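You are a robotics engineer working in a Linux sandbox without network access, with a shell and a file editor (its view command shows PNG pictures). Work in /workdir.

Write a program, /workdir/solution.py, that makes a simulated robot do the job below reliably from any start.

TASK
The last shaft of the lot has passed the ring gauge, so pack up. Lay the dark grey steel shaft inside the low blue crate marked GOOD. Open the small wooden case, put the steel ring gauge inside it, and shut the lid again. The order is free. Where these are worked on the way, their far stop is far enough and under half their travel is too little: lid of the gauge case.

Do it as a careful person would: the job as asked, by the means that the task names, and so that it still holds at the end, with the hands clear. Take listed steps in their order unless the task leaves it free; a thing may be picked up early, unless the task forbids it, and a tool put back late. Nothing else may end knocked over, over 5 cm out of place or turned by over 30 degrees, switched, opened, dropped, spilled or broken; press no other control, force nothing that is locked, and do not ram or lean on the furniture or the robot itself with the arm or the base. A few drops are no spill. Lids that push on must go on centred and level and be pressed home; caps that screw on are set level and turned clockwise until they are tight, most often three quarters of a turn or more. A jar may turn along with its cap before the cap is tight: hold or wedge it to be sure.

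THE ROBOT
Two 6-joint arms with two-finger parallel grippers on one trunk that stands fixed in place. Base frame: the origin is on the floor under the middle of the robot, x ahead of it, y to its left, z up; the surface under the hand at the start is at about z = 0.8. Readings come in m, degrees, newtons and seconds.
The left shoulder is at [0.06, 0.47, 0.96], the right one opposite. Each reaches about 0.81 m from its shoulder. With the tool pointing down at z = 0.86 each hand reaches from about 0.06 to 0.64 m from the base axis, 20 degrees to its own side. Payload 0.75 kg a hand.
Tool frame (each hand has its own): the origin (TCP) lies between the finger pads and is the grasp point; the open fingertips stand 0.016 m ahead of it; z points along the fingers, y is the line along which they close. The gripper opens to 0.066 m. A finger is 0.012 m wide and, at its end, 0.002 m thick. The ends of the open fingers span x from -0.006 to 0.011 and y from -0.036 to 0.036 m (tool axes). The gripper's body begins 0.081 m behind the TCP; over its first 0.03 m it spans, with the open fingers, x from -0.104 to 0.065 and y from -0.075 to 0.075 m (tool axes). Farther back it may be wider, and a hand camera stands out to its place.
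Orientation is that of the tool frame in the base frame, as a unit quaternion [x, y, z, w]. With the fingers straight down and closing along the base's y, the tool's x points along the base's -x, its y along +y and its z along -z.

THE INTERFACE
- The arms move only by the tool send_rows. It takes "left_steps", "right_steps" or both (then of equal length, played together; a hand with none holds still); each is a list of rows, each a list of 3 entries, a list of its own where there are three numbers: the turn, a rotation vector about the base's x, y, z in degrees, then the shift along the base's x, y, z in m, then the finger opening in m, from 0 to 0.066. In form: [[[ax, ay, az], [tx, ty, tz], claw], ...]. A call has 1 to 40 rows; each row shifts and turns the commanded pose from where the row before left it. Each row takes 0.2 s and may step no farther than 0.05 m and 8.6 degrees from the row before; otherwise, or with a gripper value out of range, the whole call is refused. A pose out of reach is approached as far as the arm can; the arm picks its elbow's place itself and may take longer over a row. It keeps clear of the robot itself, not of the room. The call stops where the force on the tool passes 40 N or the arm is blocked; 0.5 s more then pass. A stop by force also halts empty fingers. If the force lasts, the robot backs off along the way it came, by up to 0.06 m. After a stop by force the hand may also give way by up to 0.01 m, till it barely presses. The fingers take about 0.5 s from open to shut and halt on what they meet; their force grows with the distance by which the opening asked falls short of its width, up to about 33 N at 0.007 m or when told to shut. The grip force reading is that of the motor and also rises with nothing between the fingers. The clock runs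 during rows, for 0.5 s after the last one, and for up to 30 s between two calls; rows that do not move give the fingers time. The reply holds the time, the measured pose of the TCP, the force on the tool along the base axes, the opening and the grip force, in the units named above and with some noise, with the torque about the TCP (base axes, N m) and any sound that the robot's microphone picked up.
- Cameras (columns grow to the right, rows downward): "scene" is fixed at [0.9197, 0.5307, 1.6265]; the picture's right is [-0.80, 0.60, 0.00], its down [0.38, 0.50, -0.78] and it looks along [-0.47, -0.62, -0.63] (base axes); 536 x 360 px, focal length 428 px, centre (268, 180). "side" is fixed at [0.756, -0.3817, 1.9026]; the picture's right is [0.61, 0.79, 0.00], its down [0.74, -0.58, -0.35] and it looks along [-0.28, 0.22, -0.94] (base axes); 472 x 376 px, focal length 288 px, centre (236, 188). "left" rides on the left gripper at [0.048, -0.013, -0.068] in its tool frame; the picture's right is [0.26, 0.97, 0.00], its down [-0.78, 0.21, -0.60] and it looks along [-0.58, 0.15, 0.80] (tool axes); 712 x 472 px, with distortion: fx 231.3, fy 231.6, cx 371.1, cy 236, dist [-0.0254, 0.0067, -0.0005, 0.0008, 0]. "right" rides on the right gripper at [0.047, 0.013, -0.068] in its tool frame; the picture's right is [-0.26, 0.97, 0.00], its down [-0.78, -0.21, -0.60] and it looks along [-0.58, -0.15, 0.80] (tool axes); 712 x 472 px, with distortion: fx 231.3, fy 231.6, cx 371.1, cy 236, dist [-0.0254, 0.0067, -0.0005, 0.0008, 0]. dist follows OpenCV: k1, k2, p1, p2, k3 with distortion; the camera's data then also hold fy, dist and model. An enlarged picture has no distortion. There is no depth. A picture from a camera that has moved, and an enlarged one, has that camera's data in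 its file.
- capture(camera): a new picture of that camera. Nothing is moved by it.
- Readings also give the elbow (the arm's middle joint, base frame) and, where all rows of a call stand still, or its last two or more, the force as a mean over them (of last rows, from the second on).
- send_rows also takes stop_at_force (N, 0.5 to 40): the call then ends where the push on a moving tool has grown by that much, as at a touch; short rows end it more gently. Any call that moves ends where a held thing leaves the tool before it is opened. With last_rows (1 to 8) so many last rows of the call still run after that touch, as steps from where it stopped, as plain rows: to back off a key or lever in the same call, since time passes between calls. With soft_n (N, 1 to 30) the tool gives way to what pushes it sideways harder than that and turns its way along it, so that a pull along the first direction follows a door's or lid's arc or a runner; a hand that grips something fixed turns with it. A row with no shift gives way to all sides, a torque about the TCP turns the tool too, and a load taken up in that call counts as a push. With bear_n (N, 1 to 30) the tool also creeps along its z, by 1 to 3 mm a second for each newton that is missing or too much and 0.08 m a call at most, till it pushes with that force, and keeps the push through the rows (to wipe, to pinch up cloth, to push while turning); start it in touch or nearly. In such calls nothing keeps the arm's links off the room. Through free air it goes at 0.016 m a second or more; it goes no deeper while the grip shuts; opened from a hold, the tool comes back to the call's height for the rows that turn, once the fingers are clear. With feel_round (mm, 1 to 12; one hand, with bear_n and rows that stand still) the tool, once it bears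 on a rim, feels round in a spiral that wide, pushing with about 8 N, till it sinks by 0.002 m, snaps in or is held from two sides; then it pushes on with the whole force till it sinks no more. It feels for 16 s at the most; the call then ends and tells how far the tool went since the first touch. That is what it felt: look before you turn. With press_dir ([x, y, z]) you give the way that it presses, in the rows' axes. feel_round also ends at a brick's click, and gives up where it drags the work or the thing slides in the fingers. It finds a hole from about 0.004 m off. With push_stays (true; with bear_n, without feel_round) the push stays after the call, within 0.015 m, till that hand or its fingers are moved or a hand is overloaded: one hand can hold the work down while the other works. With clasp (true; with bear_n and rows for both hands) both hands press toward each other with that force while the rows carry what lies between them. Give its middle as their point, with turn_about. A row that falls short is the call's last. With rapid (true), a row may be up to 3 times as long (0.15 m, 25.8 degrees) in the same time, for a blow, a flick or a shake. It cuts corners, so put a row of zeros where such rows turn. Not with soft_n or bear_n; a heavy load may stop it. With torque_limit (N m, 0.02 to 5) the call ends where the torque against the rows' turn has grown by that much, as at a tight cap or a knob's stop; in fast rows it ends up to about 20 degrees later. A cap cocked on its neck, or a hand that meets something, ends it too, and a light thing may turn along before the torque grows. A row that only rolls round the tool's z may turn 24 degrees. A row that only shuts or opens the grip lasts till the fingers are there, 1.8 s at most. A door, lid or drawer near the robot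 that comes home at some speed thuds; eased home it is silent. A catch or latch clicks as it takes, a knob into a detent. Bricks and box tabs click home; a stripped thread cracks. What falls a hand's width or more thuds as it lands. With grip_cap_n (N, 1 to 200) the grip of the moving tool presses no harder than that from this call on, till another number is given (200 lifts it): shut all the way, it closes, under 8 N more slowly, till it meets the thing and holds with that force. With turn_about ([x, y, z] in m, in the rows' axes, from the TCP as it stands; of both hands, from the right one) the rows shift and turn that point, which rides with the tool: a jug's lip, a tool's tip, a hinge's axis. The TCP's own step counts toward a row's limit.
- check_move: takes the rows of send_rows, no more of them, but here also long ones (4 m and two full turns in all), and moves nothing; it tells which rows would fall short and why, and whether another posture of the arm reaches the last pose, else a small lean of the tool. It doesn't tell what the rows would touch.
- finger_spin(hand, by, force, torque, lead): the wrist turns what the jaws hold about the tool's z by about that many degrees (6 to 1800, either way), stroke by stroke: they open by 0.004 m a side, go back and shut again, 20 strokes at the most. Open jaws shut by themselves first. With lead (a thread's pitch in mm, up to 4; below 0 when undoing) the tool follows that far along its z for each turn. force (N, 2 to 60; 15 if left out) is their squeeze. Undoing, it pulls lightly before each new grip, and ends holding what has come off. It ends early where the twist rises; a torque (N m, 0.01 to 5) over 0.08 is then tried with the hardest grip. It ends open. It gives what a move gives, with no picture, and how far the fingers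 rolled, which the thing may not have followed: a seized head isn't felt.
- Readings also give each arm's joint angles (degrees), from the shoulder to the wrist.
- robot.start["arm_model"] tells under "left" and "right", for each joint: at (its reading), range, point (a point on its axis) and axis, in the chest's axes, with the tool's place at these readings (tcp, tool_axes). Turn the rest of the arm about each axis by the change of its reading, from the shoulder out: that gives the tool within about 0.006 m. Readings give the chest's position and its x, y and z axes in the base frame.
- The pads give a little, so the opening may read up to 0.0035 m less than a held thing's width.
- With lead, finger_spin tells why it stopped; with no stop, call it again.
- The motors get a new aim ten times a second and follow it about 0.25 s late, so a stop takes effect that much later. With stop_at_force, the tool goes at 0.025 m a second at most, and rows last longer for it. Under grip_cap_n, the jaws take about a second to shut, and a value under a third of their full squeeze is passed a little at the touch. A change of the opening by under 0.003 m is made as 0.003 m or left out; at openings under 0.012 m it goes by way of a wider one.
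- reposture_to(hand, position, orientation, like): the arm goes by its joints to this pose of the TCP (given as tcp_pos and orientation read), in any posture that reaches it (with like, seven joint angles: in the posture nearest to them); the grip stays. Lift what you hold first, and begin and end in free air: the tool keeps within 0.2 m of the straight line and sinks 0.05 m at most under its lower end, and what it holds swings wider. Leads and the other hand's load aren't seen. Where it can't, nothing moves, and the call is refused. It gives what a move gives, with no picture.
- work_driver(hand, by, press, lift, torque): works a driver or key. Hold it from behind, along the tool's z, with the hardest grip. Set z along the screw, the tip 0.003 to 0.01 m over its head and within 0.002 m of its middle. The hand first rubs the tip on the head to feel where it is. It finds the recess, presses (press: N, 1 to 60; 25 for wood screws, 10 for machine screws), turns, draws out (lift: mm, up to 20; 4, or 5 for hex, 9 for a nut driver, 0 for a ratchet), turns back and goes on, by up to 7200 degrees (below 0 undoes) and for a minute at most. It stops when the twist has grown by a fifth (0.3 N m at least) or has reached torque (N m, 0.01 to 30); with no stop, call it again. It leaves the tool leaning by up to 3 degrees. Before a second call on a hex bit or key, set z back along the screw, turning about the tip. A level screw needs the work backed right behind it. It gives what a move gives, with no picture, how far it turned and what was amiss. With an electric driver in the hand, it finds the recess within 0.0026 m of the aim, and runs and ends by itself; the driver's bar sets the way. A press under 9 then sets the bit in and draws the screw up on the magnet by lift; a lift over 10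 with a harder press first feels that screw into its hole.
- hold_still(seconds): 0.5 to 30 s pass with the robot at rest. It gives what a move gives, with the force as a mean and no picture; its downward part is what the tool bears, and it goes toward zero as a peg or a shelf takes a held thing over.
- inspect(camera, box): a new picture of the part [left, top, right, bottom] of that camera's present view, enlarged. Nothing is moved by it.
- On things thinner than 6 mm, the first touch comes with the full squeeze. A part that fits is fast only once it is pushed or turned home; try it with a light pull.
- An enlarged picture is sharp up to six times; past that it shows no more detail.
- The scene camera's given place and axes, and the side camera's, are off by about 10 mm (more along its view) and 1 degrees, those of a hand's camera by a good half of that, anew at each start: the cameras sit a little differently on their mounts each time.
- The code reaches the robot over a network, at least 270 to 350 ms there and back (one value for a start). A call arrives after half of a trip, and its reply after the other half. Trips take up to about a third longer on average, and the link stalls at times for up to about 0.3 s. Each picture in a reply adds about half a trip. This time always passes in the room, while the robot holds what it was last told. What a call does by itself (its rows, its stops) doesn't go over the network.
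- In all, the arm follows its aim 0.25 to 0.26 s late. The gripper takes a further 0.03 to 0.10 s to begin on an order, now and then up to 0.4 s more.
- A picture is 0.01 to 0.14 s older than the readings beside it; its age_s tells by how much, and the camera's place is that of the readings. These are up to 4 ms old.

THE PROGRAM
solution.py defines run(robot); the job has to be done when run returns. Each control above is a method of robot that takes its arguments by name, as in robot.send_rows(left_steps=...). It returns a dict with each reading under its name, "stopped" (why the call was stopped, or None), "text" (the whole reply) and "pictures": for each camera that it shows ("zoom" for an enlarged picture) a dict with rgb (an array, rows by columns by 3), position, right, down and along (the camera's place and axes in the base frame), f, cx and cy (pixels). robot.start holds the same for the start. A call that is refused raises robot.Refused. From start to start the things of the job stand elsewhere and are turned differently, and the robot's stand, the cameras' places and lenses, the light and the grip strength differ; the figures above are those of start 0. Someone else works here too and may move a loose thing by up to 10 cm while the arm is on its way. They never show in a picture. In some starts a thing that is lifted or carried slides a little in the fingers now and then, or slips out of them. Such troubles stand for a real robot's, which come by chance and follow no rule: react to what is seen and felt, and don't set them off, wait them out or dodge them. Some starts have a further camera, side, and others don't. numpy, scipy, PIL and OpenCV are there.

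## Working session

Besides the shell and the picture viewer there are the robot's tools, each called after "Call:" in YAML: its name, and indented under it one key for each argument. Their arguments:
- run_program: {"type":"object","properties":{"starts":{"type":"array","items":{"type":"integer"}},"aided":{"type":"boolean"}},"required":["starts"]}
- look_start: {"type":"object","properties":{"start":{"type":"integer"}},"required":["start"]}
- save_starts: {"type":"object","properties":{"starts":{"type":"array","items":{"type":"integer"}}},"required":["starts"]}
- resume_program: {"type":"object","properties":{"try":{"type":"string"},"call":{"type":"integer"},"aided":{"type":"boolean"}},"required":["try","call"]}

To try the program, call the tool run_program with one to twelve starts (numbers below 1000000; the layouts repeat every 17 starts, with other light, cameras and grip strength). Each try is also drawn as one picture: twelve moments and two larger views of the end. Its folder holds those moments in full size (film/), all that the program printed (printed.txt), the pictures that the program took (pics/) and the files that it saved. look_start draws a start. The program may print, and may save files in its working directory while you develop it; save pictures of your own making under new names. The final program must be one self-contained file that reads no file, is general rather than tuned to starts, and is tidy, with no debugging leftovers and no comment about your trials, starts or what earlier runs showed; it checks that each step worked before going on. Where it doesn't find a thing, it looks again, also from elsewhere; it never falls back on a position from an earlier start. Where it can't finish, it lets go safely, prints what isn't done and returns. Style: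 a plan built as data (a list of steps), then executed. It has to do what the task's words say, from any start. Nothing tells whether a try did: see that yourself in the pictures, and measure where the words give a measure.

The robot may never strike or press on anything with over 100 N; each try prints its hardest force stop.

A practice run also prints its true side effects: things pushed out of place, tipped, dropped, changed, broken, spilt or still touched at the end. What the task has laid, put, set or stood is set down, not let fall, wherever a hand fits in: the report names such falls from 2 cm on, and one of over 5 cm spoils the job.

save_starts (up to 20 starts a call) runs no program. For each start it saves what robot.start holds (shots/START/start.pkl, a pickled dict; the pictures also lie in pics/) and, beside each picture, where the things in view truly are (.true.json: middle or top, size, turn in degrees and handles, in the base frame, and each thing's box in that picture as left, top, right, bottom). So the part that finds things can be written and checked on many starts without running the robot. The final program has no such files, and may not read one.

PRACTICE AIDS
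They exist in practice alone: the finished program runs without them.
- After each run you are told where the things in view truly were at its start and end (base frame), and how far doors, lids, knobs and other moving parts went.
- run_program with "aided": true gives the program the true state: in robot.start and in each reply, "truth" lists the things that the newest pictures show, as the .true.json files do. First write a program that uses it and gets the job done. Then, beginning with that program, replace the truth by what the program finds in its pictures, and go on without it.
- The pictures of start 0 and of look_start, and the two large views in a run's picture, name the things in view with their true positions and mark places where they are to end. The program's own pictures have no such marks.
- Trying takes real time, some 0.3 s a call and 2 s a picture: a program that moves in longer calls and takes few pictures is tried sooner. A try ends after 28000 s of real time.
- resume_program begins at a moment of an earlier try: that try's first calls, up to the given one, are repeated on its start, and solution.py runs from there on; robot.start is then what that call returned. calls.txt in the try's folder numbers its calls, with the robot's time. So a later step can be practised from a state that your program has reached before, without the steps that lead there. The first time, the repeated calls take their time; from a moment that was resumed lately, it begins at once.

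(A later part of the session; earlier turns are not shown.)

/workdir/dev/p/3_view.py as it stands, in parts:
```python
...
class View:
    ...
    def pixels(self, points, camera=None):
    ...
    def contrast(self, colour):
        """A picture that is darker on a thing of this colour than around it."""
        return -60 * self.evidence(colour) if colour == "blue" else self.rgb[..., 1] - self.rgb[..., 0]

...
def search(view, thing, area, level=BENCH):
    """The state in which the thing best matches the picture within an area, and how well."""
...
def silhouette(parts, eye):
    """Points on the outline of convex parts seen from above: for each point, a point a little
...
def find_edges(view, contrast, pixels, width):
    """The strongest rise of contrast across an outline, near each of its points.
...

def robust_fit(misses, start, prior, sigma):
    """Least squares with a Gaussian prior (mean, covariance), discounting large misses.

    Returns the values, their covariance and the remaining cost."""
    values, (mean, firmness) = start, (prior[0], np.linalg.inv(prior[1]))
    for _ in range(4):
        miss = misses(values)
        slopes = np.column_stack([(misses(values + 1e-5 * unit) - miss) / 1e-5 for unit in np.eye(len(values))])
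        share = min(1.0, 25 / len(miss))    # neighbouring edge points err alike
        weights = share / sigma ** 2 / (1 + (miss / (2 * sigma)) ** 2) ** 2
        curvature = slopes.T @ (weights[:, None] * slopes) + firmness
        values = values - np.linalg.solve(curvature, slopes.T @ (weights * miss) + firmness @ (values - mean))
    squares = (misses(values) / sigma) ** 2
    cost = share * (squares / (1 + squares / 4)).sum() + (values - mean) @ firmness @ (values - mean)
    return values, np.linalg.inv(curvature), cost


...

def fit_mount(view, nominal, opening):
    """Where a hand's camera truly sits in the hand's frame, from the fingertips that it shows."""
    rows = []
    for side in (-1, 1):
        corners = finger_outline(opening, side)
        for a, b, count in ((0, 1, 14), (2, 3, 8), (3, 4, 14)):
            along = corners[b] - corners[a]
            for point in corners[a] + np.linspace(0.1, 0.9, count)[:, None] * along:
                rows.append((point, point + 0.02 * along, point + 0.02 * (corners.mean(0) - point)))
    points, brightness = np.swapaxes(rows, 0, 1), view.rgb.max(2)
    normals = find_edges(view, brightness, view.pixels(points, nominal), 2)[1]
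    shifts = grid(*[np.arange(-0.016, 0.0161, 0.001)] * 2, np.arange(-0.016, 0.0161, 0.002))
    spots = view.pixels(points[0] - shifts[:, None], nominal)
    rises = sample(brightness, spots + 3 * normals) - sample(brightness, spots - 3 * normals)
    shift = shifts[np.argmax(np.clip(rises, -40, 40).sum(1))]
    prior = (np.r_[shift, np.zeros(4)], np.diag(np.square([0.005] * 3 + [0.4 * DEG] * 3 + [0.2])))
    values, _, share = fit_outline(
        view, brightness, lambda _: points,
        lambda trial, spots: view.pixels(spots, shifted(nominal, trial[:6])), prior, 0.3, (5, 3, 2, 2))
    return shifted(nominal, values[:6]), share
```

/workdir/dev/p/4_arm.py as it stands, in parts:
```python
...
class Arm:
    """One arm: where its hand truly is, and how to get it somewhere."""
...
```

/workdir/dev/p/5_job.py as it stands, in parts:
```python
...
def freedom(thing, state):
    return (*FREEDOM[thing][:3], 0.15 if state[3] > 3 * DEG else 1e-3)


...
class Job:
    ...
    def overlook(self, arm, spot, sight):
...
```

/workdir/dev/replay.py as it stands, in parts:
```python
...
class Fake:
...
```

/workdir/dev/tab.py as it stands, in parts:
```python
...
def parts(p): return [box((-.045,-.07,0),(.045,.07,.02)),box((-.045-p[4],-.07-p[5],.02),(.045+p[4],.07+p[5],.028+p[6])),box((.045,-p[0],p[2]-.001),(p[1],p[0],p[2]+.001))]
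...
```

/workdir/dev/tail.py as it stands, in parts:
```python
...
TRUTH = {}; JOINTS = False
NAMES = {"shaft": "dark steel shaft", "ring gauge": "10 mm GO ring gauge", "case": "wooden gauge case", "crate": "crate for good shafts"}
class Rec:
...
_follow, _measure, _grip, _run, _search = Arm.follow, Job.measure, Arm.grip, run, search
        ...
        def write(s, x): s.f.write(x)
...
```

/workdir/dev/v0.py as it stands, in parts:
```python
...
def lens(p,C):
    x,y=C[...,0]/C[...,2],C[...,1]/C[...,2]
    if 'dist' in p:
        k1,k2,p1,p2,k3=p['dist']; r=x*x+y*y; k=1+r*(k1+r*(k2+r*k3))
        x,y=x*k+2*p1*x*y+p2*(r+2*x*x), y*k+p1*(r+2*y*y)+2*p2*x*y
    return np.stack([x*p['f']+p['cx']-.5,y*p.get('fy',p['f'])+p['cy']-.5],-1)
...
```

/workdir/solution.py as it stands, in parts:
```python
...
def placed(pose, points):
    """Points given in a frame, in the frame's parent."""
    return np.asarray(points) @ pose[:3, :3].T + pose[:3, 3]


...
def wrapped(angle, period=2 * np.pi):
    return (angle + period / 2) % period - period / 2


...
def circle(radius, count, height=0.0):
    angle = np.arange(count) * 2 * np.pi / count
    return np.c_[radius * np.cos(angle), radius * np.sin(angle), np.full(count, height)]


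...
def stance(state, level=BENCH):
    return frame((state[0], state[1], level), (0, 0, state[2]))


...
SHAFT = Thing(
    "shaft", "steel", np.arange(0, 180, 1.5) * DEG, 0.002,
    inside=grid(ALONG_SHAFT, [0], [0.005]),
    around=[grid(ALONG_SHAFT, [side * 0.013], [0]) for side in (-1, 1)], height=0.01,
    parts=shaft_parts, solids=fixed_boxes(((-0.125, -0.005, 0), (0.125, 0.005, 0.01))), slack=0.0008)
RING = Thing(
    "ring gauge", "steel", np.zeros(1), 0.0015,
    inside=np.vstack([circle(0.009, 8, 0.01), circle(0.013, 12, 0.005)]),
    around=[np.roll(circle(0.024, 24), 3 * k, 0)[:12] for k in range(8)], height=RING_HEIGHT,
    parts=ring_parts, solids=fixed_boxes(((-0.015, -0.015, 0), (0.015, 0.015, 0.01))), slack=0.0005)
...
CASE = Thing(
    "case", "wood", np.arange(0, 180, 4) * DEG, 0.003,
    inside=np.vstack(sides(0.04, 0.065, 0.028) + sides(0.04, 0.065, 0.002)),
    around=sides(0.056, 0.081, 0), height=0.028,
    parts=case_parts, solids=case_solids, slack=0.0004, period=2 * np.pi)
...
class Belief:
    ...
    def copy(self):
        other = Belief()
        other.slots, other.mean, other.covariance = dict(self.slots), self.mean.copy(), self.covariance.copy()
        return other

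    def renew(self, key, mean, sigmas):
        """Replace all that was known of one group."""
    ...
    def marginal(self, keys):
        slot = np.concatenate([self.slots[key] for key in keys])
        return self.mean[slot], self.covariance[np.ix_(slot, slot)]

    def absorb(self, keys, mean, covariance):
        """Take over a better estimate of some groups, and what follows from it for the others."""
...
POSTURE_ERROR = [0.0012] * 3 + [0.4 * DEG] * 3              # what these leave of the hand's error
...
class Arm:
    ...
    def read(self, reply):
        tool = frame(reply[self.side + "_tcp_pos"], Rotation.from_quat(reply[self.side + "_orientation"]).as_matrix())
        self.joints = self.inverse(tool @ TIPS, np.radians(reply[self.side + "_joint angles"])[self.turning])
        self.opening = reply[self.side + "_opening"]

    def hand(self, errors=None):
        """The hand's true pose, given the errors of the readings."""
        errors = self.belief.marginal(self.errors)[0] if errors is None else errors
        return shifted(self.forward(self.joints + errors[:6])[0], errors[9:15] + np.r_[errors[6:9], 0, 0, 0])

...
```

```bash
cd /workdir; cat dev/p/5_job.py; cat dev/tail.py; cat dev/build.sh
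```

```text
# ---------------------------------------------------------------- the job

BENCH_SOLID = (np.eye(4), (-1, -2, 0), (2, 2, BENCH - 0.006))
SIGHT = {SHAFT: (0.17, 0.05), RING: (0.13, 0.02), CASE: (0.16, 0.04), CRATE: (0.22, 0.2)}
AREAS = {CRATE: ((0.5, -0.7), (1.0, 0.3)), STAND: ((0.5, -0.3), (0.8, 0.4))}
FREEDOM = {SHAFT: (0.03, 0.03, 0.2, 1e-3), RING: (0.03, 0.03, 1e-3, 1e-3), CASE: (0.03, 0.03, 0.2, 1e-3),
           CRATE: (0.03, 0.03, 0.2, 1e-3), STAND: (0.03, 0.03, 0.2, 1e-3)}
HELD = {SHAFT: (0.005, 0.012), RING: (0.026, 0.035)}
GAPE = {SHAFT: 0.044, RING: 0.056}
RELEASE = {SHAFT: 0.024, RING: 0.044}
PINCH = np.array([0.056, 0.0, 0.023])


def freedom(thing, state):
    return (*FREEDOM[thing][:3], 0.15 if state[3] > 3 * DEG else 1e-3)


def lies_in(holder, state, points):
    half = {CRATE: CRATE_INNER, CASE: CASE_INNER}[holder]
    return bool((np.abs(local(stance(state), points)[..., :2]) < half).all())


class Job:
    def __init__(self, robot):
        self.robot, self.belief = robot, Belief()
        self.arms = [Arm(robot, side, self.belief) for side in ("left", "right")]
        self.seen = set()

    # -------- planning

    def obstacles(self, without=None, lid=None):
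        boxes = [BENCH_SOLID]
        for thing in (SHAFT, RING, CASE, CRATE, STAND):
            if thing in self.belief and thing is not without:
                state = self.belief[thing]
                boxes += [(stance(state) @ pose, low, high)
                          for pose, low, high in thing.solids(state[3] if lid is None else lid)]
        return boxes

    def choose(self, arm, options, opening, obstacles, extra=0.0):
        """The cost and number of the best option; each is a list of aims that the hand has to take."""
        points = gripper_points(opening)
        wanted = 0.003 - 0.25 * np.maximum(points[:, 2], -0.1)
        costs, best = arm.strain(options).max(1) + extra, (np.inf, 0)
        for k in np.argsort(costs):
            if costs[k] >= best[0]:
                break
            room = (clearance(carried(options[k], points), obstacles) / wanted).min()
            if room > 0.2:
                best = min(best, (costs[k] + 10 * max(1 - room, 0) ** 2, k))
        return best

    def level(self, thing, spot):
        """The height of what a thing at this spot lies on."""
        for holder, floor in ((CRATE, CRATE_FLOOR), (CASE, CASE_FLOOR)):
            if thing in HELD and holder in self.belief and lies_in(holder, self.belief[holder], np.r_[spot[:2], 0]):
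                return BENCH + floor
        return BENCH

    def approach(self, arm, thing, state, aims, extra, opening):
        """The cost and the best of some aims in a frame, for a hand that takes or leaves a thing there."""
        aims = backed(aims, -0.005)
        there = aims_on(state, aims)
        options = np.stack([there, backed(there, 0.03), lifted(there, 0.06)], 1)
        cost, k = self.choose(arm, options, opening, self.obstacles(without=thing), extra)
        return cost, aims[k]

    def grasp(self, arm, thing, pitch):
        state = self.belief[thing]
        yaws = (0, np.pi) if thing is SHAFT else np.arange(0, 360, 10) * DEG
        aims = grid([0], [0], [self.level(thing, state) - BENCH + 0.005], yaws, np.arange(-15, 16, 5) * DEG, [pitch])
        return self.approach(arm, thing, state, aims, (aims[:, 4] / (5 * DEG)) ** 2, GAPE[thing])

    def berth(self, arm, thing, holder, pitch):
        if holder is CRATE:
            aims = grid(np.arange(-0.1, 0.02, 0.01), np.arange(-0.08, 0.081, 0.01), [CRATE_FLOOR + 0.005],
                        np.arange(-70, 71, 5) * DEG, np.arange(-30, 31, 10) * DEG, [pitch])
            ends = np.abs(aims[:, :2]) + SHAFT_LENGTH / 2 * np.abs([np.cos(aims[:, 3]), np.sin(aims[:, 3])]).T
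            spare = (np.subtract(CRATE_INNER, (0.03, 0)) - ends).min(1)
            aims, extra = aims[spare > 0.015], 3 * ramp(spare[spare > 0.015], 0.04, 0.015) ** 2
            extra += (aims[:, 4] / (25 * DEG)) ** 2
        elif holder is CASE:
            aims = grid((0.002, 0.008), (-0.02, 0, 0.02), [CASE_FLOOR + 0.005], np.arange(0, 360, 15) * DEG,
                        np.radians([-10, 0, 10]), pitch + np.radians([-10, 0, 10]))
            extra = (aims[:, 1] / 0.04) ** 2 + (np.hypot(aims[:, 4], aims[:, 5] - pitch) / (10 * DEG)) ** 2
        else:
            spots = grid(np.arange(0.32, 0.43, 0.025), np.arange(-0.15, 0.151, 0.025), [BENCH + 0.005], [0], [0], [0])
            other = next(other for other in self.arms if other is not arm)
            costs = (np.linalg.norm(spots[:, :2] - other.shoulder[:2], axis=1) / 0.2) ** 2
            costs += 10 * ramp(clearance(spots[:, :3], self.obstacles(without=thing)[1:]), 0.08, 0.03)
            turns = grid([0], [0], [-BENCH], np.arange(0, 360, 30) * DEG, [0], [pitch])
            aims, extra = (spots[:, None] + turns).reshape(-1, 6), np.repeat(costs - costs.min(), len(turns))
        return self.approach(arm, thing, self.place_of(holder), aims, extra, RELEASE[thing])

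    def place_of(self, holder):
        return np.zeros(4) if holder is None else self.belief[holder]

    def route(self, thing, holder, arms):
        """The cost, the arm and the hand's pitch of the best way to take a thing into a holder."""
        best = (np.inf, None, None)
        for arm in arms:
            for pitch in np.radians([0, 10, -10, 15, 20, -20, 25, 30, 35]):
                cost = self.grasp(arm, thing, pitch)[0]
                if cost < best[0]:
                    best = min(best, (cost + self.berth(arm, thing, holder, pitch)[0], arm, pitch), key=lambda way: way[0])
        return best

    def nearest_arm(self, spot):
        return min(self.arms, key=lambda arm: np.linalg.norm(arm.shoulder[:2] - spot[:2]))

    # -------- moving

    def travel(self, arm, goal, within=0.006):
        """Go up, across and down, as low as clears everything."""
        for other in self.arms:
            if other is not arm and not other.parked and goal is not None:
                self.park(other)
        self.cross(arm, goal, within)

    def cross(self, arm, goal, within):
        start, obstacles = arm.aim(), self.obstacles(without=arm.load)
        points = gripper_points(arm.claw)
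        if arm.load is not None:
            points = np.vstack([points, arm.load_points])
        for height in np.arange(max(start[2], goal[2]), 1.14, 0.015):
            above = [lifted(aim, height - aim[2]) for aim in (start, goal)]
            if clearance(carried(arm.way(*above), points), obstacles).min() > 0.018:
                break
        arm.move(*above, goal, within=within)

    def park(self, arm):
        self.cross(arm, np.array([0.33, 0.9 * arm.shoulder[1], BENCH + 0.2, 0, 0, 0]), 0.03)
        arm.parked = True

    # -------- seeing

    def survey(self, things):
        """Look with the fixed cameras; returns for each thing the likely states, best first."""
        for arm in self.arms:
            if not arm.parked:
                self.park(arm)
        pictures = [self.robot.capture(camera=name)["pictures"][name]
                    for name in ("scene", "side") if name in self.robot.start["pictures"]]
        views = [View(picture, camera_pose(picture)) for picture in pictures]
        likely = {}
        for thing in things:
            hits = sorted((search(view, thing, AREAS.get(thing, WORK_AREA)) for view in views), key=lambda hit: -hit[0])
            likely[thing] = [state for score, state in hits if score > 0.4]
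        return likely

    def measure(self, arm, view, thing, guesses):
        """Fit a thing's outline in a hand's view, from the best of some guesses; tells whether it fits."""
        def corners(values):
            return [placed(stance(values[15:19], level), part) for part in thing.parts(values[18])]

        def outline(values):
            return silhouette(corners(values), (arm.hand(values) @ arm.mount)[:3, 3])

        def project(values, weights):
            return view.pixels(weights @ np.vstack(corners(values)), arm.hand(values) @ arm.mount)

        level = self.level(thing, guesses[0])
        keys, contrast = (*arm.errors, thing, "bias"), view.contrast(thing.colour)
        distance = np.linalg.norm(view.camera[:3, 3] - stance(guesses[0], level)[:3, 3])
        sigma = max(0.4, thing.slack * view.lens["f"] / distance)
        before = self.belief.copy()
        before.renew(arm.errors[1], 0, POSTURE_ERROR)
        before.renew("bias", 0, [sigma])
        fits = []
        for guess in guesses:
            anew = before.copy()
            anew.renew(thing, guess, freedom(thing, guess))
            fits.append((*fit_outline(view, contrast, outline, project, anew.marginal(keys), sigma, (9, 6, 4, 3, 2)), anew))
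        values, misses, share, chosen = max(fits, key=lambda fit: fit[2])
        self.report = dict(share=[round(fit[2], 2) for fit in fits], sigma=round(sigma, 2), outline=project(values, outline(values)[0]))
        if share < 0.6:
            return False
        values, covariance, cost = robust_fit(misses, values, chosen.marginal(keys), sigma)
        self.report["cost"] = round(cost, 1)
        if thing in before:
            stayed = robust_fit(misses, values, before.marginal(keys), sigma)
            self.report["stayed"] = round(stayed[2], 1)
            if stayed[2] < cost + 14:
                chosen, values, covariance = before, *stayed[:2]
        chosen.absorb(keys, values, covariance)
        vars(self.belief).update(vars(chosen))
        self.seen.add((arm, thing))
        return True

    def look(self, arm, thing, spot):
        """Seek a thing round a spot with a hand's camera and measure it; tells whether it is there."""
        view = arm.view()
        if (arm, thing) in self.seen and self.measure(arm, view, thing, [self.belief[thing]]):
            return True
        score, state = search(view, thing, (spot[:2] - 0.15, spot[:2] + 0.15), self.level(thing, spot))
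        if thing in self.belief:
            state[2] = self.belief[thing][2] + wrapped(state[2] - self.belief[thing][2], np.pi)
        guesses = [state, state + (0, 0, np.pi, 0)] if thing is CASE else [state]
        return score > 0.3 and self.measure(arm, view, thing, guesses)

    def overlook(self, arm, spot, sight):
        azimuth = np.arctan2(*(spot[:2] - arm.shoulder[:2])[::-1])
        aims = backed(grid(spot[:1], spot[1:2], [BENCH], [azimuth], [0], np.arange(0, 60, 3) * DEG), *sight)
        cost, k = self.choose(arm, aims[:, None], OPEN, self.obstacles())
        if cost == np.inf:
            return False
        self.travel(arm, aims[k], 0.02)
        return True

    def spots(self, thing):
        if thing in self.belief:
            yield self.belief[thing]
        yield from self.survey([thing])[thing]

    def find(self, thing, arm=None):
        for spot in self.spots(thing):
            looker = arm or self.nearest_arm(spot)
            if self.overlook(looker, spot, SIGHT[thing]) and self.look(looker, thing, spot):
                return
        raise Trouble(f"the {thing.name} was not found")

    def close_in(self, arm, thing, aim, distances):
        """Come nearer to an aim in a thing's frame, measuring the thing anew at each distance."""
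        for k, distance in enumerate(distances):
            state = self.belief[thing]
            goal = backed(aims_on(state, aim), distance)
            self.travel(arm, goal) if k == 0 else arm.move(goal)
            if not self.look(arm, thing, state):
                raise Trouble(f"the {thing.name} is no longer in sight")
            moved = difference(stance(self.belief[thing]), stance(state))
            if np.linalg.norm(moved[:3]) > 0.025 or abs(moved[5]) > 12 * DEG:
                raise Trouble(f"the {thing.name} has been moved")

    # -------- the steps

    def prepare(self):
        for arm in self.arms:
            self.park(arm)
            print(arm.side, arm.calibrate())
        for thing, states in self.survey((SHAFT, RING, CASE, CRATE, STAND)).items():
            if states:
                self.belief.renew(thing, states[0], FREEDOM[thing])

    def lower(self, arm, aim, level, past):
        """Go down to where the fingertips should touch a surface, and a little past it."""
        aim = lifted(aim, max(level - carried(aim, gripper_points(arm.opening))[:, 2].min(), 0))
        arm.move(lifted(aim, 0.012), within=0.004)
        for _ in range(3):
            stopped = arm.follow([lifted(aim, -past)], stop_at_force=15)
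            if arm.aim()[2] < aim[2] + (0.007 if stopped else 0.003):
                return
        if arm.aim()[2] > aim[2] + 0.007:
            raise Trouble(f"the {arm.side} hand did not get down: {stopped}")

    def pick(self, arm, thing, pitch):
        cost, aim = self.grasp(arm, thing, pitch)
        print("grasp", arm.side, cost, np.degrees(aim[3:]))
        arm.grip(GAPE[thing])
        self.close_in(arm, thing, aim, (0.05, 0.02))
        self.lower(arm, aims_on(self.belief[thing], aim), self.level(thing, self.belief[thing]), 0.0)
        arm.grip(0)
        if not HELD[thing][0] < arm.opening < HELD[thing][1]:
            raise Trouble(f"the {thing.name} is not in the fingers")
        hand = arm.hand()
        arm.load, arm.load_points = thing, local(hand, placed(stance(self.belief[thing]), box_edges(*thing.solids(0)[0][1:])))
        arm.pitch = pitch
        arm.move(lifted(arm.aim(), 0.03), within=0.02)

    def put(self, arm, holder):
        thing = arm.load
        cost, aim = self.berth(arm, thing, holder, arm.pitch)
        print("berth", arm.side, cost, aim[:3] * 1000, np.degrees(aim[3:]))
        if holder is not None:
            self.travel(arm, aims_on(self.belief[holder], aim + np.r_[{CRATE: (-0.16, 0, 0.095), CASE: (0, 0, 0.045)}[holder], 0, 0, 0]))
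            if not self.look(arm, holder, self.belief[holder]):
                raise Trouble(f"the {holder.name} is no longer in sight")
        there = aims_on(self.place_of(holder), aim)
        self.travel(arm, lifted(there, 0.03), 0.015)
        self.lower(arm, there, self.level(thing, there), 0.002)
        arm.grip(RELEASE[thing])
        arm.load = None
        state = np.r_[backed(arm.aim(), 0.005)[:2], there[3] if thing is SHAFT else 0, 0]
        self.belief.renew(thing, state, FREEDOM[thing])
        arm.move(backed(there, 0.02), lifted(backed(there, 0.02), 0.08), within=0.02)
        arm.grip(OPEN)
        self.look(arm, thing, state)

    def transfer(self, thing, holder):
        self.find(thing)
        cost, arm, pitch = self.route(thing, holder, self.arms)
        print("route", cost, arm and arm.side, pitch and np.degrees(pitch))
        if cost > 6 and thing is RING:
            cost, arm, pitch = self.route(thing, None, [self.nearest_arm(self.belief[thing])])
            self.pick(arm, thing, pitch)
            self.put(arm, None)
            cost, arm, pitch = self.route(thing, holder, self.arms)
            print("route", cost, arm and arm.side, pitch and np.degrees(pitch))
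        for part in (holder, thing):
            if (arm, part) not in self.seen:
                self.find(part, arm)
        self.pick(arm, thing, pitch)
        self.put(arm, holder)

    def swing_lid(self, goal):
        self.find(CASE)
        state = self.belief[CASE]
        angles = np.linspace(state[3], goal, 9)
        arc = np.array([np.r_[placed(swing(angle), PINCH), 0, 0, 0] for angle in angles])
        turns = grid([0], [0], [0], (0, np.pi), np.arange(-10, 11, 5) * DEG, np.arange(-30, 31, 5) * DEG)
        paths = backed(arc + turns[:, None], -0.006)
        options = aims_on(state, np.concatenate([paths[:, ::4], backed(paths[:, ::8], 0.03)], 1))
        extra = (turns[:, 4] / (5 * DEG)) ** 2
        (cost, k), arm = min(((self.choose(arm, options, 0.055, self.obstacles(lid=0), extra), arm) for arm in self.arms), key=lambda plan: plan[0])
        print("lid plan", arm.side, cost, np.degrees(turns[k, 3:]))
        if cost == np.inf:
            raise Trouble("the lid is out of reach")
        arm.grip(OPEN)
        self.close_in(arm, CASE, paths[k, 0], (0.05, 0.02))
        path = aims_on(self.belief[CASE], paths[k])
        arm.move(path[0], within=0.0015)
        arm.grip(0, 5)
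        for aim in path[1:]:
            if arm.follow([aim]):
                break
            if DEV: arm.view()
        arm.grip(0.055)
        arm.move(backed(arm.aim(), 0.04))
        arm.grip(OPEN)
        state = np.r_[self.belief[CASE][:3], goal]
        self.belief.renew(CASE, state, freedom(CASE, state))
        self.look(arm, CASE, self.belief[CASE])


DEV = True


def run(robot):
    job = Job(robot)
    job.prepare()
    job.find(CRATE)
    job.transfer(SHAFT, CRATE)
    job.swing_lid(103 * DEG)
    job.transfer(RING, CASE)
    job.swing_lid(2 * DEG)
    job.find(CASE)


# ================= development only
import sys, pickle, os, traceback
np.set_printoptions(precision=1, suppress=True, linewidth=200)
TRUTH = {}; JOINTS = False
NAMES = {"shaft": "dark steel shaft", "ring gauge": "10 mm GO ring gauge", "case": "wooden gauge case", "crate": "crate for good shafts"}
class Rec:
    def __init__(s, r):
        s.r, s.start, s.Refused, s.log, s.n, s.last = r, r.start, r.Refused, [], 0, r.start
        s.note(r.start)
    def note(s, rep):
        for t in rep.get("truth", []): TRUTH.setdefault(t["name"], {}).update(t)
    def __getattr__(s, name):
        def call(**kw):
            rep = getattr(s.r, name)(**kw); s.note(rep); s.log.append((name, kw, rep))
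            if name != "capture":
                s.last = rep
                for l in rep["text"].split("\n"):
                    if "short" in l or "sound" in l: print("   !", l[:200])
            else: s.n += 1
            return rep
        return call
_follow, _measure, _grip, _run, _search = Arm.follow, Job.measure, Arm.grip, run, search
def fa(a): return "[%.4f %.4f %.4f | %.0f %.0f %.0f]" % (*a[:3], *np.degrees(a[3:]))
def follow(s, aims, **kw):
    q0 = s.joints; r = _follow(s, aims, **kw); qg = s.joints_for(aims[-1], s.joints)
    e = s.aim() - aims[-1]; e[3:] = wrapped(e[3:]); L = s.robot.last
    print("  t%.0f" % L["time_s"], s.side[0], "->", fa(aims[-1]), "err", e[:3] * 1000, np.degrees(e[3:]), "F", np.round(L[s.side + "_contact_force"]).astype(int), "op %.1f" % (s.opening * 1000), "G" if kw else "", (r or "")[:75])
    return r
def grip(s, *a, **kw):
    r = _grip(s, *a, **kw); L = s.robot.last
    print("  grip", s.side[0], a, "op %.1f" % (s.opening * 1000), "gf", L[s.side + "_grasp_force"], "F", np.round(L[s.side + "_contact_force"]).astype(int), fa(s.aim()), L["stopped"] or ""); return r
def search(view, thing, *a, **kw):
    r = _search(view, thing, *a, **kw); print("  search", thing.name, "%.2f" % r[0], np.round(r[1][:2] * 1000), "%.0f" % np.degrees(r[1][2])); return r
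def measure(s, arm, view, thing, guesses, *a, **kw):
    r = _measure(s, arm, view, thing, guesses, *a, **kw); rep = dict(s.report); o = rep.pop("outline"); n = s.robot.n
    im = cv2.resize(view.lens["rgb"][..., ::-1], None, fx=2, fy=2, interpolation=cv2.INTER_CUBIC)
    for u, v in o: cv2.circle(im, (int(round(2 * u + .5)), int(round(2 * v + .5))), 1, (255, 0, 255) if r else (0, 0, 255), -1)
    os.makedirs("ov", exist_ok=True); cv2.imwrite("ov/%02d_%s_%d.jpg" % (n, thing.name[:4], r), im)
    out = ""
    if r:
        b = s.belief[thing]; out = "at %s yaw %.1f lid %.1f" % (b[:2] * 1000, np.degrees(b[2]), np.degrees(b[3]))
        t = TRUTH.get(NAMES.get(thing.name))
        if t:
            out += " off %s" % ((b[:2] - (t.get("centre") or t["top"])[:2]) * 1000)
            if thing is not RING: out += " %.1f" % np.degrees(wrapped(b[2] - np.radians(t["yaw"] - (0 if thing is SHAFT else 90)), thing.period))
            if thing is CASE: out += " truelid %s" % TRUTH.get("lid of the gauge case", {}).get("now")
    print("MEASURE #%d" % n, arm.side[0], thing.name, r, *("%s %s" % (k, np.round(v, 2).tolist()) for k, v in rep.items()), out)
    return r
Arm.follow, Job.measure, Arm.grip = follow, measure, grip
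def run(robot):
    class Tee:
        def __init__(s): s.f, s.o = open("out.txt", "w"), sys.stdout
        def write(s, x): s.f.write(x)
        def flush(s): s.f.flush()
    sys.stdout = t = Tee(); rec = Rec(robot)
    try: _run(rec)
    except Exception: print(traceback.format_exc()); t.o.write("EXCEPTION\n")
    finally:
        t.flush(); sys.stdout = t.o; pickle.dump((robot.start, rec.log), open("log.pkl", "wb"))
cd /workdir; cat dev/p/[0-9]_*.py > solution.py; [ "$1" = final ] || cat dev/tail.py >> solution.py; python3 -m py_compile solution.py && wc -l solution.py
```

```bash
cd /workdir; ls runs/012_start0 runs/012_start0/ov runs/012_start0/pics; cat runs/012_start0/out.txt | cut -c1-190 | sed 's/  */ /g'; cat dev/lib.py dev/replay.py dev/mont.py
```

```text
runs/012_start0:
calls.txt
film
film.png
log.pkl
out.txt
ov
pics
printed.txt
solution.py

runs/012_start0/ov:
05_crat_1.jpg
06_shaf_1.jpg
07_shaf_1.jpg

runs/012_start0/pics:
000_left.json
000_left.png
000_right.json
000_right.png
000_scene.json
000_scene.png
000_side.json
000_side.png
002_left.json
002_left.png
006_right.json
006_right.png
007_scene.json
007_scene.png
008_side.json
008_side.png
011_right.json
011_right.png
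013_right.json
013_right.png
017_right.json
017_right.png
 t5 l -> [0.3300 0.4229 1.0000 | 0 0 0] err [-0.9 -0.5 -0.3] [ 0. -0.1 -0. ] F [ 2 -1 7] op 66.0 
left 1.0
 t10 r -> [0.3300 -0.4231 1.0000 | 0 0 0] err [-0.5 0.2 0.3] [ 0.1 0.1 -0.2] F [1 0 6] op 66.0 
right 1.0
 search shaft 0.84 [ 372. -192.] 70
 search shaft 0.82 [ 372. -202.] 69
 search ring gauge 0.97 [441. -4.] 0
 search ring gauge 0.93 [447. -9.] 0
 search case 0.46 [285. 168.] 76
 search case 0.92 [297. 171.] 68
 search crate 0.94 [ 740. -240.] 0
 search crate 1.00 [ 740. -260.] 0
 search dial stand 0.79 [612. 88.] 5
 search dial stand 0.94 [624. 80.] 0
 t18 r -> [0.5280 -0.3255 0.9979 | 17 0 6] err [-1.7 -1.5 -7.8] [-0. -0.1 -0.8] F [-10 -4 0] op 66.0 
 search crate 0.67 [ 750. -255.] 0
MEASURE #5 r crate True share [0.73] sigma 1.18 cost 11.5 stayed 11.8 at [ 760.9 -261. ] yaw 0.3 lid 0.0 off [30.9 9. ] 0.3
 t23 r -> [0.3347 -0.2253 0.9700 | 42 0 0] err [2.2 1.5 4.2] [-0.4 0.1 0.7] F [3 2 5] op 66.0 
 search shaft 0.99 [ 372. -198.] 70
MEASURE #6 r shaft True share [1.0] sigma 0.68 cost 8.0 stayed 8.0 at [ 374.2 -196.2] yaw 70.6 lid 0.0 off [11.2 15.8] 0.6
route 7.57468964013821 right 35.0
grasp right 1.9811460105672438 [ 0. 0. 35.]
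 grip r (0.044,) op 44.0 gf 0.1 F [-4 -3 -8] [0.3377 -0.2224 0.9778 | 42 0 1] 
 t31 r -> [0.3656 -0.2205 0.8419 | 71 0 35] err [ 0.7 -1.8 2. ] [ 0.2 -0.4 0.1] F [3 0 6] op 44.0 
MEASURE #7 r shaft True share [0.75] sigma 1.31 cost 11.3 stayed 26.8 at [ 388.6 -157.3] yaw 69.5 lid 0.0 off [25.6 54.7] -0.5
Traceback (most recent call last):
 File "solution.py", line 1058, in run
 try: _run(rec)
 ~~~~^^^^^
 File "solution.py", line 996, in run
 job.transfer(SHAFT, CRATE)
 ~~~~~~~~~~~~^^^^^^^^^^^^^^
 File "solution.py", line 956, in transfer
 self.pick(arm, thing, pitch)
 ~~~~~~~~~^^^^^^^^^^^^^^^^^^^
 File "solution.py", line 914, in pick
 self.close_in(arm, thing, aim, (0.05, 0.02))
 ~~~~~~~~~~~~~^^^^^^^^^^^^^^^^^^^^^^^^^^^^^^^
 File "solution.py", line 887, in close_in
 raise Trouble(f"the {thing.name} has been moved")
<run_path>.Trouble: the shaft has been moved

import sys,pickle,json,glob,time,os
exec(''.join(open(f).read() for f in sorted(glob.glob('/workdir/dev/p/[0-9]_*.py'))))
np.set_printoptions(precision=2,suppress=True,linewidth=200)
class R0:
    def __init__(s,start): s.start=start
import sys,pickle,os,io,contextlib
class End(Exception): pass
class Fake:
    class Refused(Exception): pass
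    def __init__(s,d): s.start,s.log=pickle.load(open(d+'/log.pkl','rb')); s.k=0
    def __getattr__(s,name):
        def call(**kw):
            if s.k>=len(s.log) or s.log[s.k][0]!=name: raise End((s.k,name))
            s.k+=1; return s.log[s.k-1][2]
        return call
import sys,cv2,numpy as np
# mont.py out cols scale files...
out,cols,sc=sys.argv[1],int(sys.argv[2]),float(sys.argv[3])
ims=[]
for f in sys.argv[4:]:
    im=cv2.imread(f); im=cv2.resize(im,None,fx=sc,fy=sc,interpolation=cv2.INTER_AREA if sc<1 else cv2.INTER_CUBIC)
    cv2.putText(im,'/'.join(f.split('/')[-3::2])[:-4],(3,14),0,0.45,(0,0,255),1); ims.append(im)
H=max(i.shape[0] for i in ims);W=max(i.shape[1] for i in ims)
ims=[cv2.copyMakeBorder(i,0,H-i.shape[0],0,W-i.shape[1],0) for i in ims]
while len(ims)%cols: ims.append(ims[0]*0)
cv2.imwrite(out,np.vstack([np.hstack(ims[i:i+cols]) for i in range(0,len(ims),cols)]))
```

View /workdir/runs/012_start0/ov/05_crat_1.jpg

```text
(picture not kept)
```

View /workdir/start0/pics/000_scene.png

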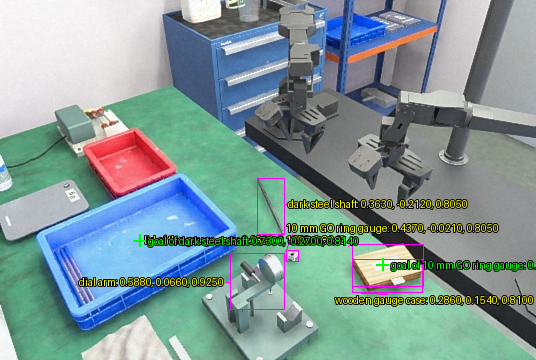

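```bash
cd /workdir; python3 - <<'E'
import re
p='dev/p/5_job.py'; s=open(p).read()
a=s.index("    def measure(self"); b=s.index("    def overlook(")
s=s[:a]+'''    def measure(self, arm, view, thing, guess=None):
        """Fit a thing's outline in a hand's view: where it is believed to be, or else near a guess.

        Returns the share of the outline that fits, and the belief that follows from the fit."""
        def corners(values):
            return [placed(stance(values[15:19], level), part) for part in thing.parts(values[18])]

        def outline(values):
            return silhouette(corners(values), (arm.hand(values) @ arm.mount)[:3, 3])

        def project(values, weights):
            return view.pixels(weights @ np.vstack(corners(values)), arm.hand(values) @ arm.mount)

        belief, keys = self.belief.copy(), (*arm.errors, thing, "bias")
        if guess is not None:
            belief.renew(thing, guess, freedom(thing, guess))
        level = self.level(thing, belief[thing])
        distance = np.linalg.norm(view.camera[:3, 3] - stance(belief[thing], level)[:3, 3])
        sigma = max(0.4, thing.slack * view.lens["f"] / distance)
        belief.renew(arm.errors[1], 0, POSTURE_ERROR)
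        belief.renew("bias", 0, [sigma])
        values, covariance, share = fit_outline(
            view, view.contrast(thing.colour), outline, project, belief.marginal(keys), sigma)
        belief.absorb(keys, values, covariance)
        self.report = dict(sigma=sigma, outline=project(values, outline(values)[0]))
        return share, belief

    def look(self, arm, thing, spot):
        """Seek a thing round a spot with a hand's camera and measure it; tells whether it is there."""
        view = arm.view()
        share, belief = self.measure(arm, view, thing) if (arm, thing) in self.seen else (0.0, None)
        if share < 0.85:
            score, state = search(view, thing, (spot[:2] - 0.15, spot[:2] + 0.15), self.level(thing, spot))
            if thing in self.belief:
                state[2] = self.belief[thing][2] + wrapped(state[2] - self.belief[thing][2], np.pi)
            guesses = [state, state + (0, 0, np.pi, 0)] if thing is CASE else [state]
            fits = [self.measure(arm, view, thing, guess) for guess in guesses if score > 0.3]
            share, belief = max([(share + 0.08, belief)] + fits, key=lambda fit: fit[0])
        if share < 0.65:
            return False
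        vars(self.belief).update(vars(belief))
        self.seen.add((arm, thing))
        return True

'''+s[b:]
open(p,'w').write(s)

p='dev/p/3_view.py'; s=open(p).read()
a=s.index("def robust_fit("); b=s.index("def fit_mount(")
s=s[:a]+'''def slopes_of(function, values):
    here = function(values)
    return np.stack([(function(values + 1e-5 * unit) - here) / 1e-5 for unit in np.eye(len(values))], -1)


def robust_fit(misses, values, prior, sigma):
    """Least squares with a Gaussian prior (mean, covariance), discounting large misses.

    Returns the values and their covariance."""
    mean, firmness = prior[0], np.linalg.inv(prior[1])
    for _ in range(3):
        miss, slopes = misses(values), slopes_of(misses, values)
        share = min(1.0, 25 / len(miss))    # neighbouring edge points err alike
        weights = share / sigma ** 2 / (1 + (miss / (2 * sigma)) ** 2) ** 2
        curvature = slopes.T @ (weights[:, None] * slopes) + firmness
        values = values - np.linalg.solve(curvature, slopes.T @ (weights * miss) + firmness @ (values - mean))
    return values, np.linalg.inv(curvature)


def fit_outline(view, contrast, outline, project, prior, sigma, widest=20):
    """Pull a modelled outline onto the picture's edges, searching less widely each round.

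    outline(values) gives weights as silhouette does, project(values, weights) their pixels;
    the last value is how much wider than modelled the thing appears. Returns the values, their
    covariance, and the share of the visible outline that lies on edges."""
    values, points = prior[0], outline(prior[0])[0]
    slopes = slopes_of(lambda trial: project(trial, points), values)
    doubt = np.sqrt(np.median(((slopes @ prior[1]) * slopes).sum((1, 2))))
    for width in np.geomspace(np.clip(2 * doubt, 4, widest), 2, 6).round():
        weights = outline(values)
        edges, normals, in_view, found = find_edges(view, contrast, project(values, weights), width)
        if found.sum() < 12:
            return *prior, 0.0

        def misses(trial, points=weights[0][found], edges=edges[found], normals=normals[found]):
            return ((project(trial, points) - edges) * normals).sum(1) + trial[-1]

        values, covariance = robust_fit(misses, values, prior, max(sigma, width / 3))
    return values, covariance, (np.abs(misses(values)) < 1 + sigma).sum() / in_view.sum()


'''+s[b:]
s=s.replace("prior, 0.3, (5, 3, 2, 2))","prior, 0.3, widest=5)")
open(p,'w').write(s)

p='dev/tail.py'; s=open(p).read()
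a=s.index("def measure("); b=s.index("Arm.follow, Job.measure")
s=s[:a]+'''def describe(b, thing):
    out = "at %s yaw %.1f" % (b[:2] * 1000, np.degrees(b[2])) + (" lid %.1f" % np.degrees(b[3]) if thing is CASE else "")
    t = TRUTH.get(NAMES.get(thing.name))
    if t:
        out += " off %s" % ((b[:2] - (t.get("centre") or t["top"])[:2]) * 1000)
        if thing is not RING: out += " %.1f" % np.degrees(wrapped(b[2] - np.radians(t["yaw"] - (0 if thing is SHAFT else 90)), thing.period))
        if thing is CASE: out += " truelid %s" % TRUTH.get("lid of the gauge case", {}).get("now")
    return out
COUNT = {}
def measure(s, arm, view, thing, guess=None, *a, **kw):
    r = _measure(s, arm, view, thing, guess, *a, **kw); rep = dict(s.report); o = rep.pop("outline"); n = s.robot.n
    COUNT[n] = k = COUNT.get(n, 0) + 1
    im = cv2.resize(view.lens["rgb"][..., ::-1], None, fx=2, fy=2, interpolation=cv2.INTER_CUBIC)
    for u, v in o: cv2.circle(im, (int(round(2 * u + .5)), int(round(2 * v + .5))), 1, (255, 0, 255), -1)
    os.makedirs("ov", exist_ok=True); cv2.imwrite("ov/%02d_%d_%s.jpg" % (n, k, thing.name[:4]), im)
    print("MEASURE #%d_%d" % (n, k), arm.side[0], thing.name, "stay" if guess is None else "free", "%.2f" % r[0], describe(r[1][thing], thing), "dz %.1f" % (1000 * (arm.hand(r[1].marginal(arm.errors)[0])[2, 3] - arm.hand()[2, 3])))
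    return r
'''+s[b:]
open(p,'w').write(s)
E
cat > dev/rp.py <<'E'
# rp.py rundir : replays a logged run through the current dev build, in /tmp/rp
import sys,os,shutil
sys.path.insert(0,'/workdir/dev'); from replay import Fake
d=os.path.abspath(sys.argv[1]); shutil.rmtree('/tmp/rp',ignore_errors=True); os.makedirs('/tmp/rp'); os.chdir('/tmp/rp')
g={'__name__':'sol'}; sys.modules['sol']=type(sys)('sol'); exec(open('/workdir/solution.py').read(),g); g['run'](Fake(d))
E
bash dev/build.sh; export OMP_NUM_THREADS=1 OPENBLAS_NUM_THREADS=1; time python3 dev/rp.py runs/012_start0; grep -v "^  search" /tmp/rp/out.txt | cut -c1-150 | sed 's/  */ /g' | head -30
```

```text
1088 solution.py
EXCEPTION
 t5 l -> [0.3300 0.4229 1.0000 | 0 0 0] err [-0.9 -0.5 -0.3] [ 0. -0.1 -0. ] F [ 2 -1 7] op 66.0 
left 1.0
 t10 r -> [0.3300 -0.4231 1.0000 | 0 0 0] err [-0.5 0.2 0.3] [ 0.1 0.1 -0.2] F [1 0 6] op 66.0 
right 1.0
 t18 r -> [0.5280 -0.3255 0.9979 | 17 0 6] err [-1.7 -1.5 -7.8] [-0. -0.1 -0.8] F [-10 -4 0] op 66.0 
Traceback (most recent call last):
 File "<string>", line 1085, in run
 File "<string>", line 993, in run
 File "<string>", line 871, in find
 File "<string>", line 846, in look
 File "<string>", line 1067, in measure
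TypeError: %d format: a real number is required, not tuple

real	0m4.812s
user	0m4.214s
sys	0m0.427s
```

```bash
cd /workdir; python3 - <<'E'
p='dev/tail.py'; s=open(p).read()
a=s.index("Arm.follow, Job.measure, Arm.grip, run, search\n", s.index("def describe"))
b=s.rindex("Arm.follow, Job.measure, Arm.grip = follow")
s=s[:a]+s[b:]
open(p,'w').write(s)
E
bash dev/build.sh; export OMP_NUM_THREADS=1 OPENBLAS_NUM_THREADS=1; time python3 dev/rp.py runs/012_start0; grep -v "^  search" /tmp/rp/out.txt | cut -c1-150 | sed 's/  */ /g' | head -30
```

```text
1061 solution.py
EXCEPTION
 t5 l -> [0.3300 0.4229 1.0000 | 0 0 0] err [-0.9 -0.5 -0.3] [ 0. -0.1 -0. ] F [ 2 -1 7] op 66.0 
left 1.0
 t10 r -> [0.3300 -0.4231 1.0000 | 0 0 0] err [-0.5 0.2 0.3] [ 0.1 0.1 -0.2] F [1 0 6] op 66.0 
right 1.0
 t18 r -> [0.5280 -0.3255 0.9979 | 17 0 6] err [-1.7 -1.5 -7.8] [-0. -0.1 -0.8] F [-10 -4 0] op 66.0 
MEASURE #5_1 r crate free 0.94 at [ 728.8 -265.5] yaw 0.8 off [-1.2 4.5] 0.8 dz -1.9
 t23 r -> [0.3347 -0.2253 0.9700 | 42 0 0] err [-6.5 -4.9 12.2] [-0.8 0.8 -1.4] F [3 2 5] op 66.0 
MEASURE #6_1 r shaft free 1.00 at [ 358.7 -207.9] yaw 70.3 off [-4.3 4.1] 0.3 dz -0.1
route 4.204079697206685 right 29.999999999999996
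grasp right 1.4591023970651225 [ 0. 0. 30.]
 grip r (0.044,) op 44.0 gf 0.1 F [-4 -3 -8] [0.3277 -0.2302 0.9818 | 41 1 -1] 
 t31 r -> [0.3511 -0.2291 0.8440 | 70 0 30] err [6.2 8.5 5.4] [0.9 1.6 5.8] F [3 0 6] op 44.0 
Traceback (most recent call last):
 File "<string>", line 1058, in run
 File "<string>", line 994, in run
 File "<string>", line 954, in transfer
 File "<string>", line 912, in pick
 File "<string>", line 880, in close_in
 File "<string>", line 777, in travel
 File "<string>", line 788, in cross
 File "<string>", line 632, in move
 File "<string>", line 1025, in follow
 File "<string>", line 627, in follow
 File "<string>", line 611, in send
 File "<string>", line 1014, in call
 File "/workdir/dev/replay.py", line 8, in call
 if s.k>=len(s.log) or s.log[s.k][0]!=name: raise End((s.k,name))
 ^^^^^^^^^^^^^^^^^^^^^
replay.End: (12, 'send_rows')

real	0m4.987s
user	0m4.737s
sys	0m0.248s
```

Call:
run_program:
  starts: [0]
  aided: true

```text
start 0: the program ran to its end; ended at 217 s after 117 calls; force stops 0; side effects: none; picture: runs/013_start0/film.png
truly, at the start (base frame, m): dark steel shaft middle [0.363, -0.212, 0.805], turned 70.0 degrees; crate for good shafts top [0.73, -0.27, 0.814], turned -90.0 degrees; lid of the gauge case middle [0.286, 0.155, 0.824], turned to -0.0 degrees (shut 0.0, open 105.0); 10 mm GO ring gauge middle [0.437, -0.021, 0.805], turned 125.0 degrees; gauge case top [0.286, 0.154, 0.806], turned 160.0 degrees; wooden gauge case middle [0.286, 0.154, 0.81], turned 160.0 degrees; dial arm middle [0.588, 0.066, 0.925], turned to -0.0 degrees (shut 0.0, open 100.0); dial plunger middle [0.575, 0.07, 0.874], slid to -0.0 (shut 0.0, open 0.008)
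truly, at the end (base frame, m): dark steel shaft middle [0.695, -0.271, 0.819], turned 50.0 degrees; crate for good shafts top [0.73, -0.27, 0.814], turned -90.0 degrees; lid of the gauge case middle [0.289, 0.155, 0.824], turned to -0.0 degrees (shut 0.0, open 105.0); 10 mm GO ring gauge middle [0.291, 0.157, 0.811], turned 64.0 degrees; gauge case top [0.289, 0.154, 0.806], turned 160.0 degrees; wooden gauge case middle [0.289, 0.154, 0.81], turned 160.0 degrees; dial needle middle [0.564, 0.07, 0.931], turned to -0.1 degrees (shut 0.0, open 576.0); dial plunger middle [0.575, 0.07, 0.874], slid to -0.0 (shut 0.0, open 0.008); dial arm middle [0.588, 0.066, 0.925], turned to -0.0 degrees (shut 0.0, open 100.0); right bench drawer middle [0.392, -0.43, 0.652], slid to 0.0 (shut 0.0, open 0.34); reject crate middle [0.62, -0.59, 0.837], turned -90.0 degrees
truly, parts that move: lid of the gauge case turns from 0 (shut) to 105 (open) degrees: -0 at the start, -0 to 101.5 on the way, -0 at the end; dial arm turns from 0 (shut) to 100 (open) degrees: -0 at the start, -0 to -0 on the way, -0 at the end; dial plunger slides from 0 (shut) to 8 (open) mm: -0 at the start, -0 to -0 on the way, -0 at the end; dial needle turns from 0 (shut) to 576 (open) degrees: -0.1 at the start, -0.1 to -0.1 on the way, -0.1 at the end; sliding jaw of the caliper slides from 0 (shut) to 130 (open) mm: 20 at the start, 20 to 20 on the way, 20 at the end; right bench drawer slides from 0 (shut) to 340 (open) mm: 0 at the start, 0 to 0 on the way, 0 at the end
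```

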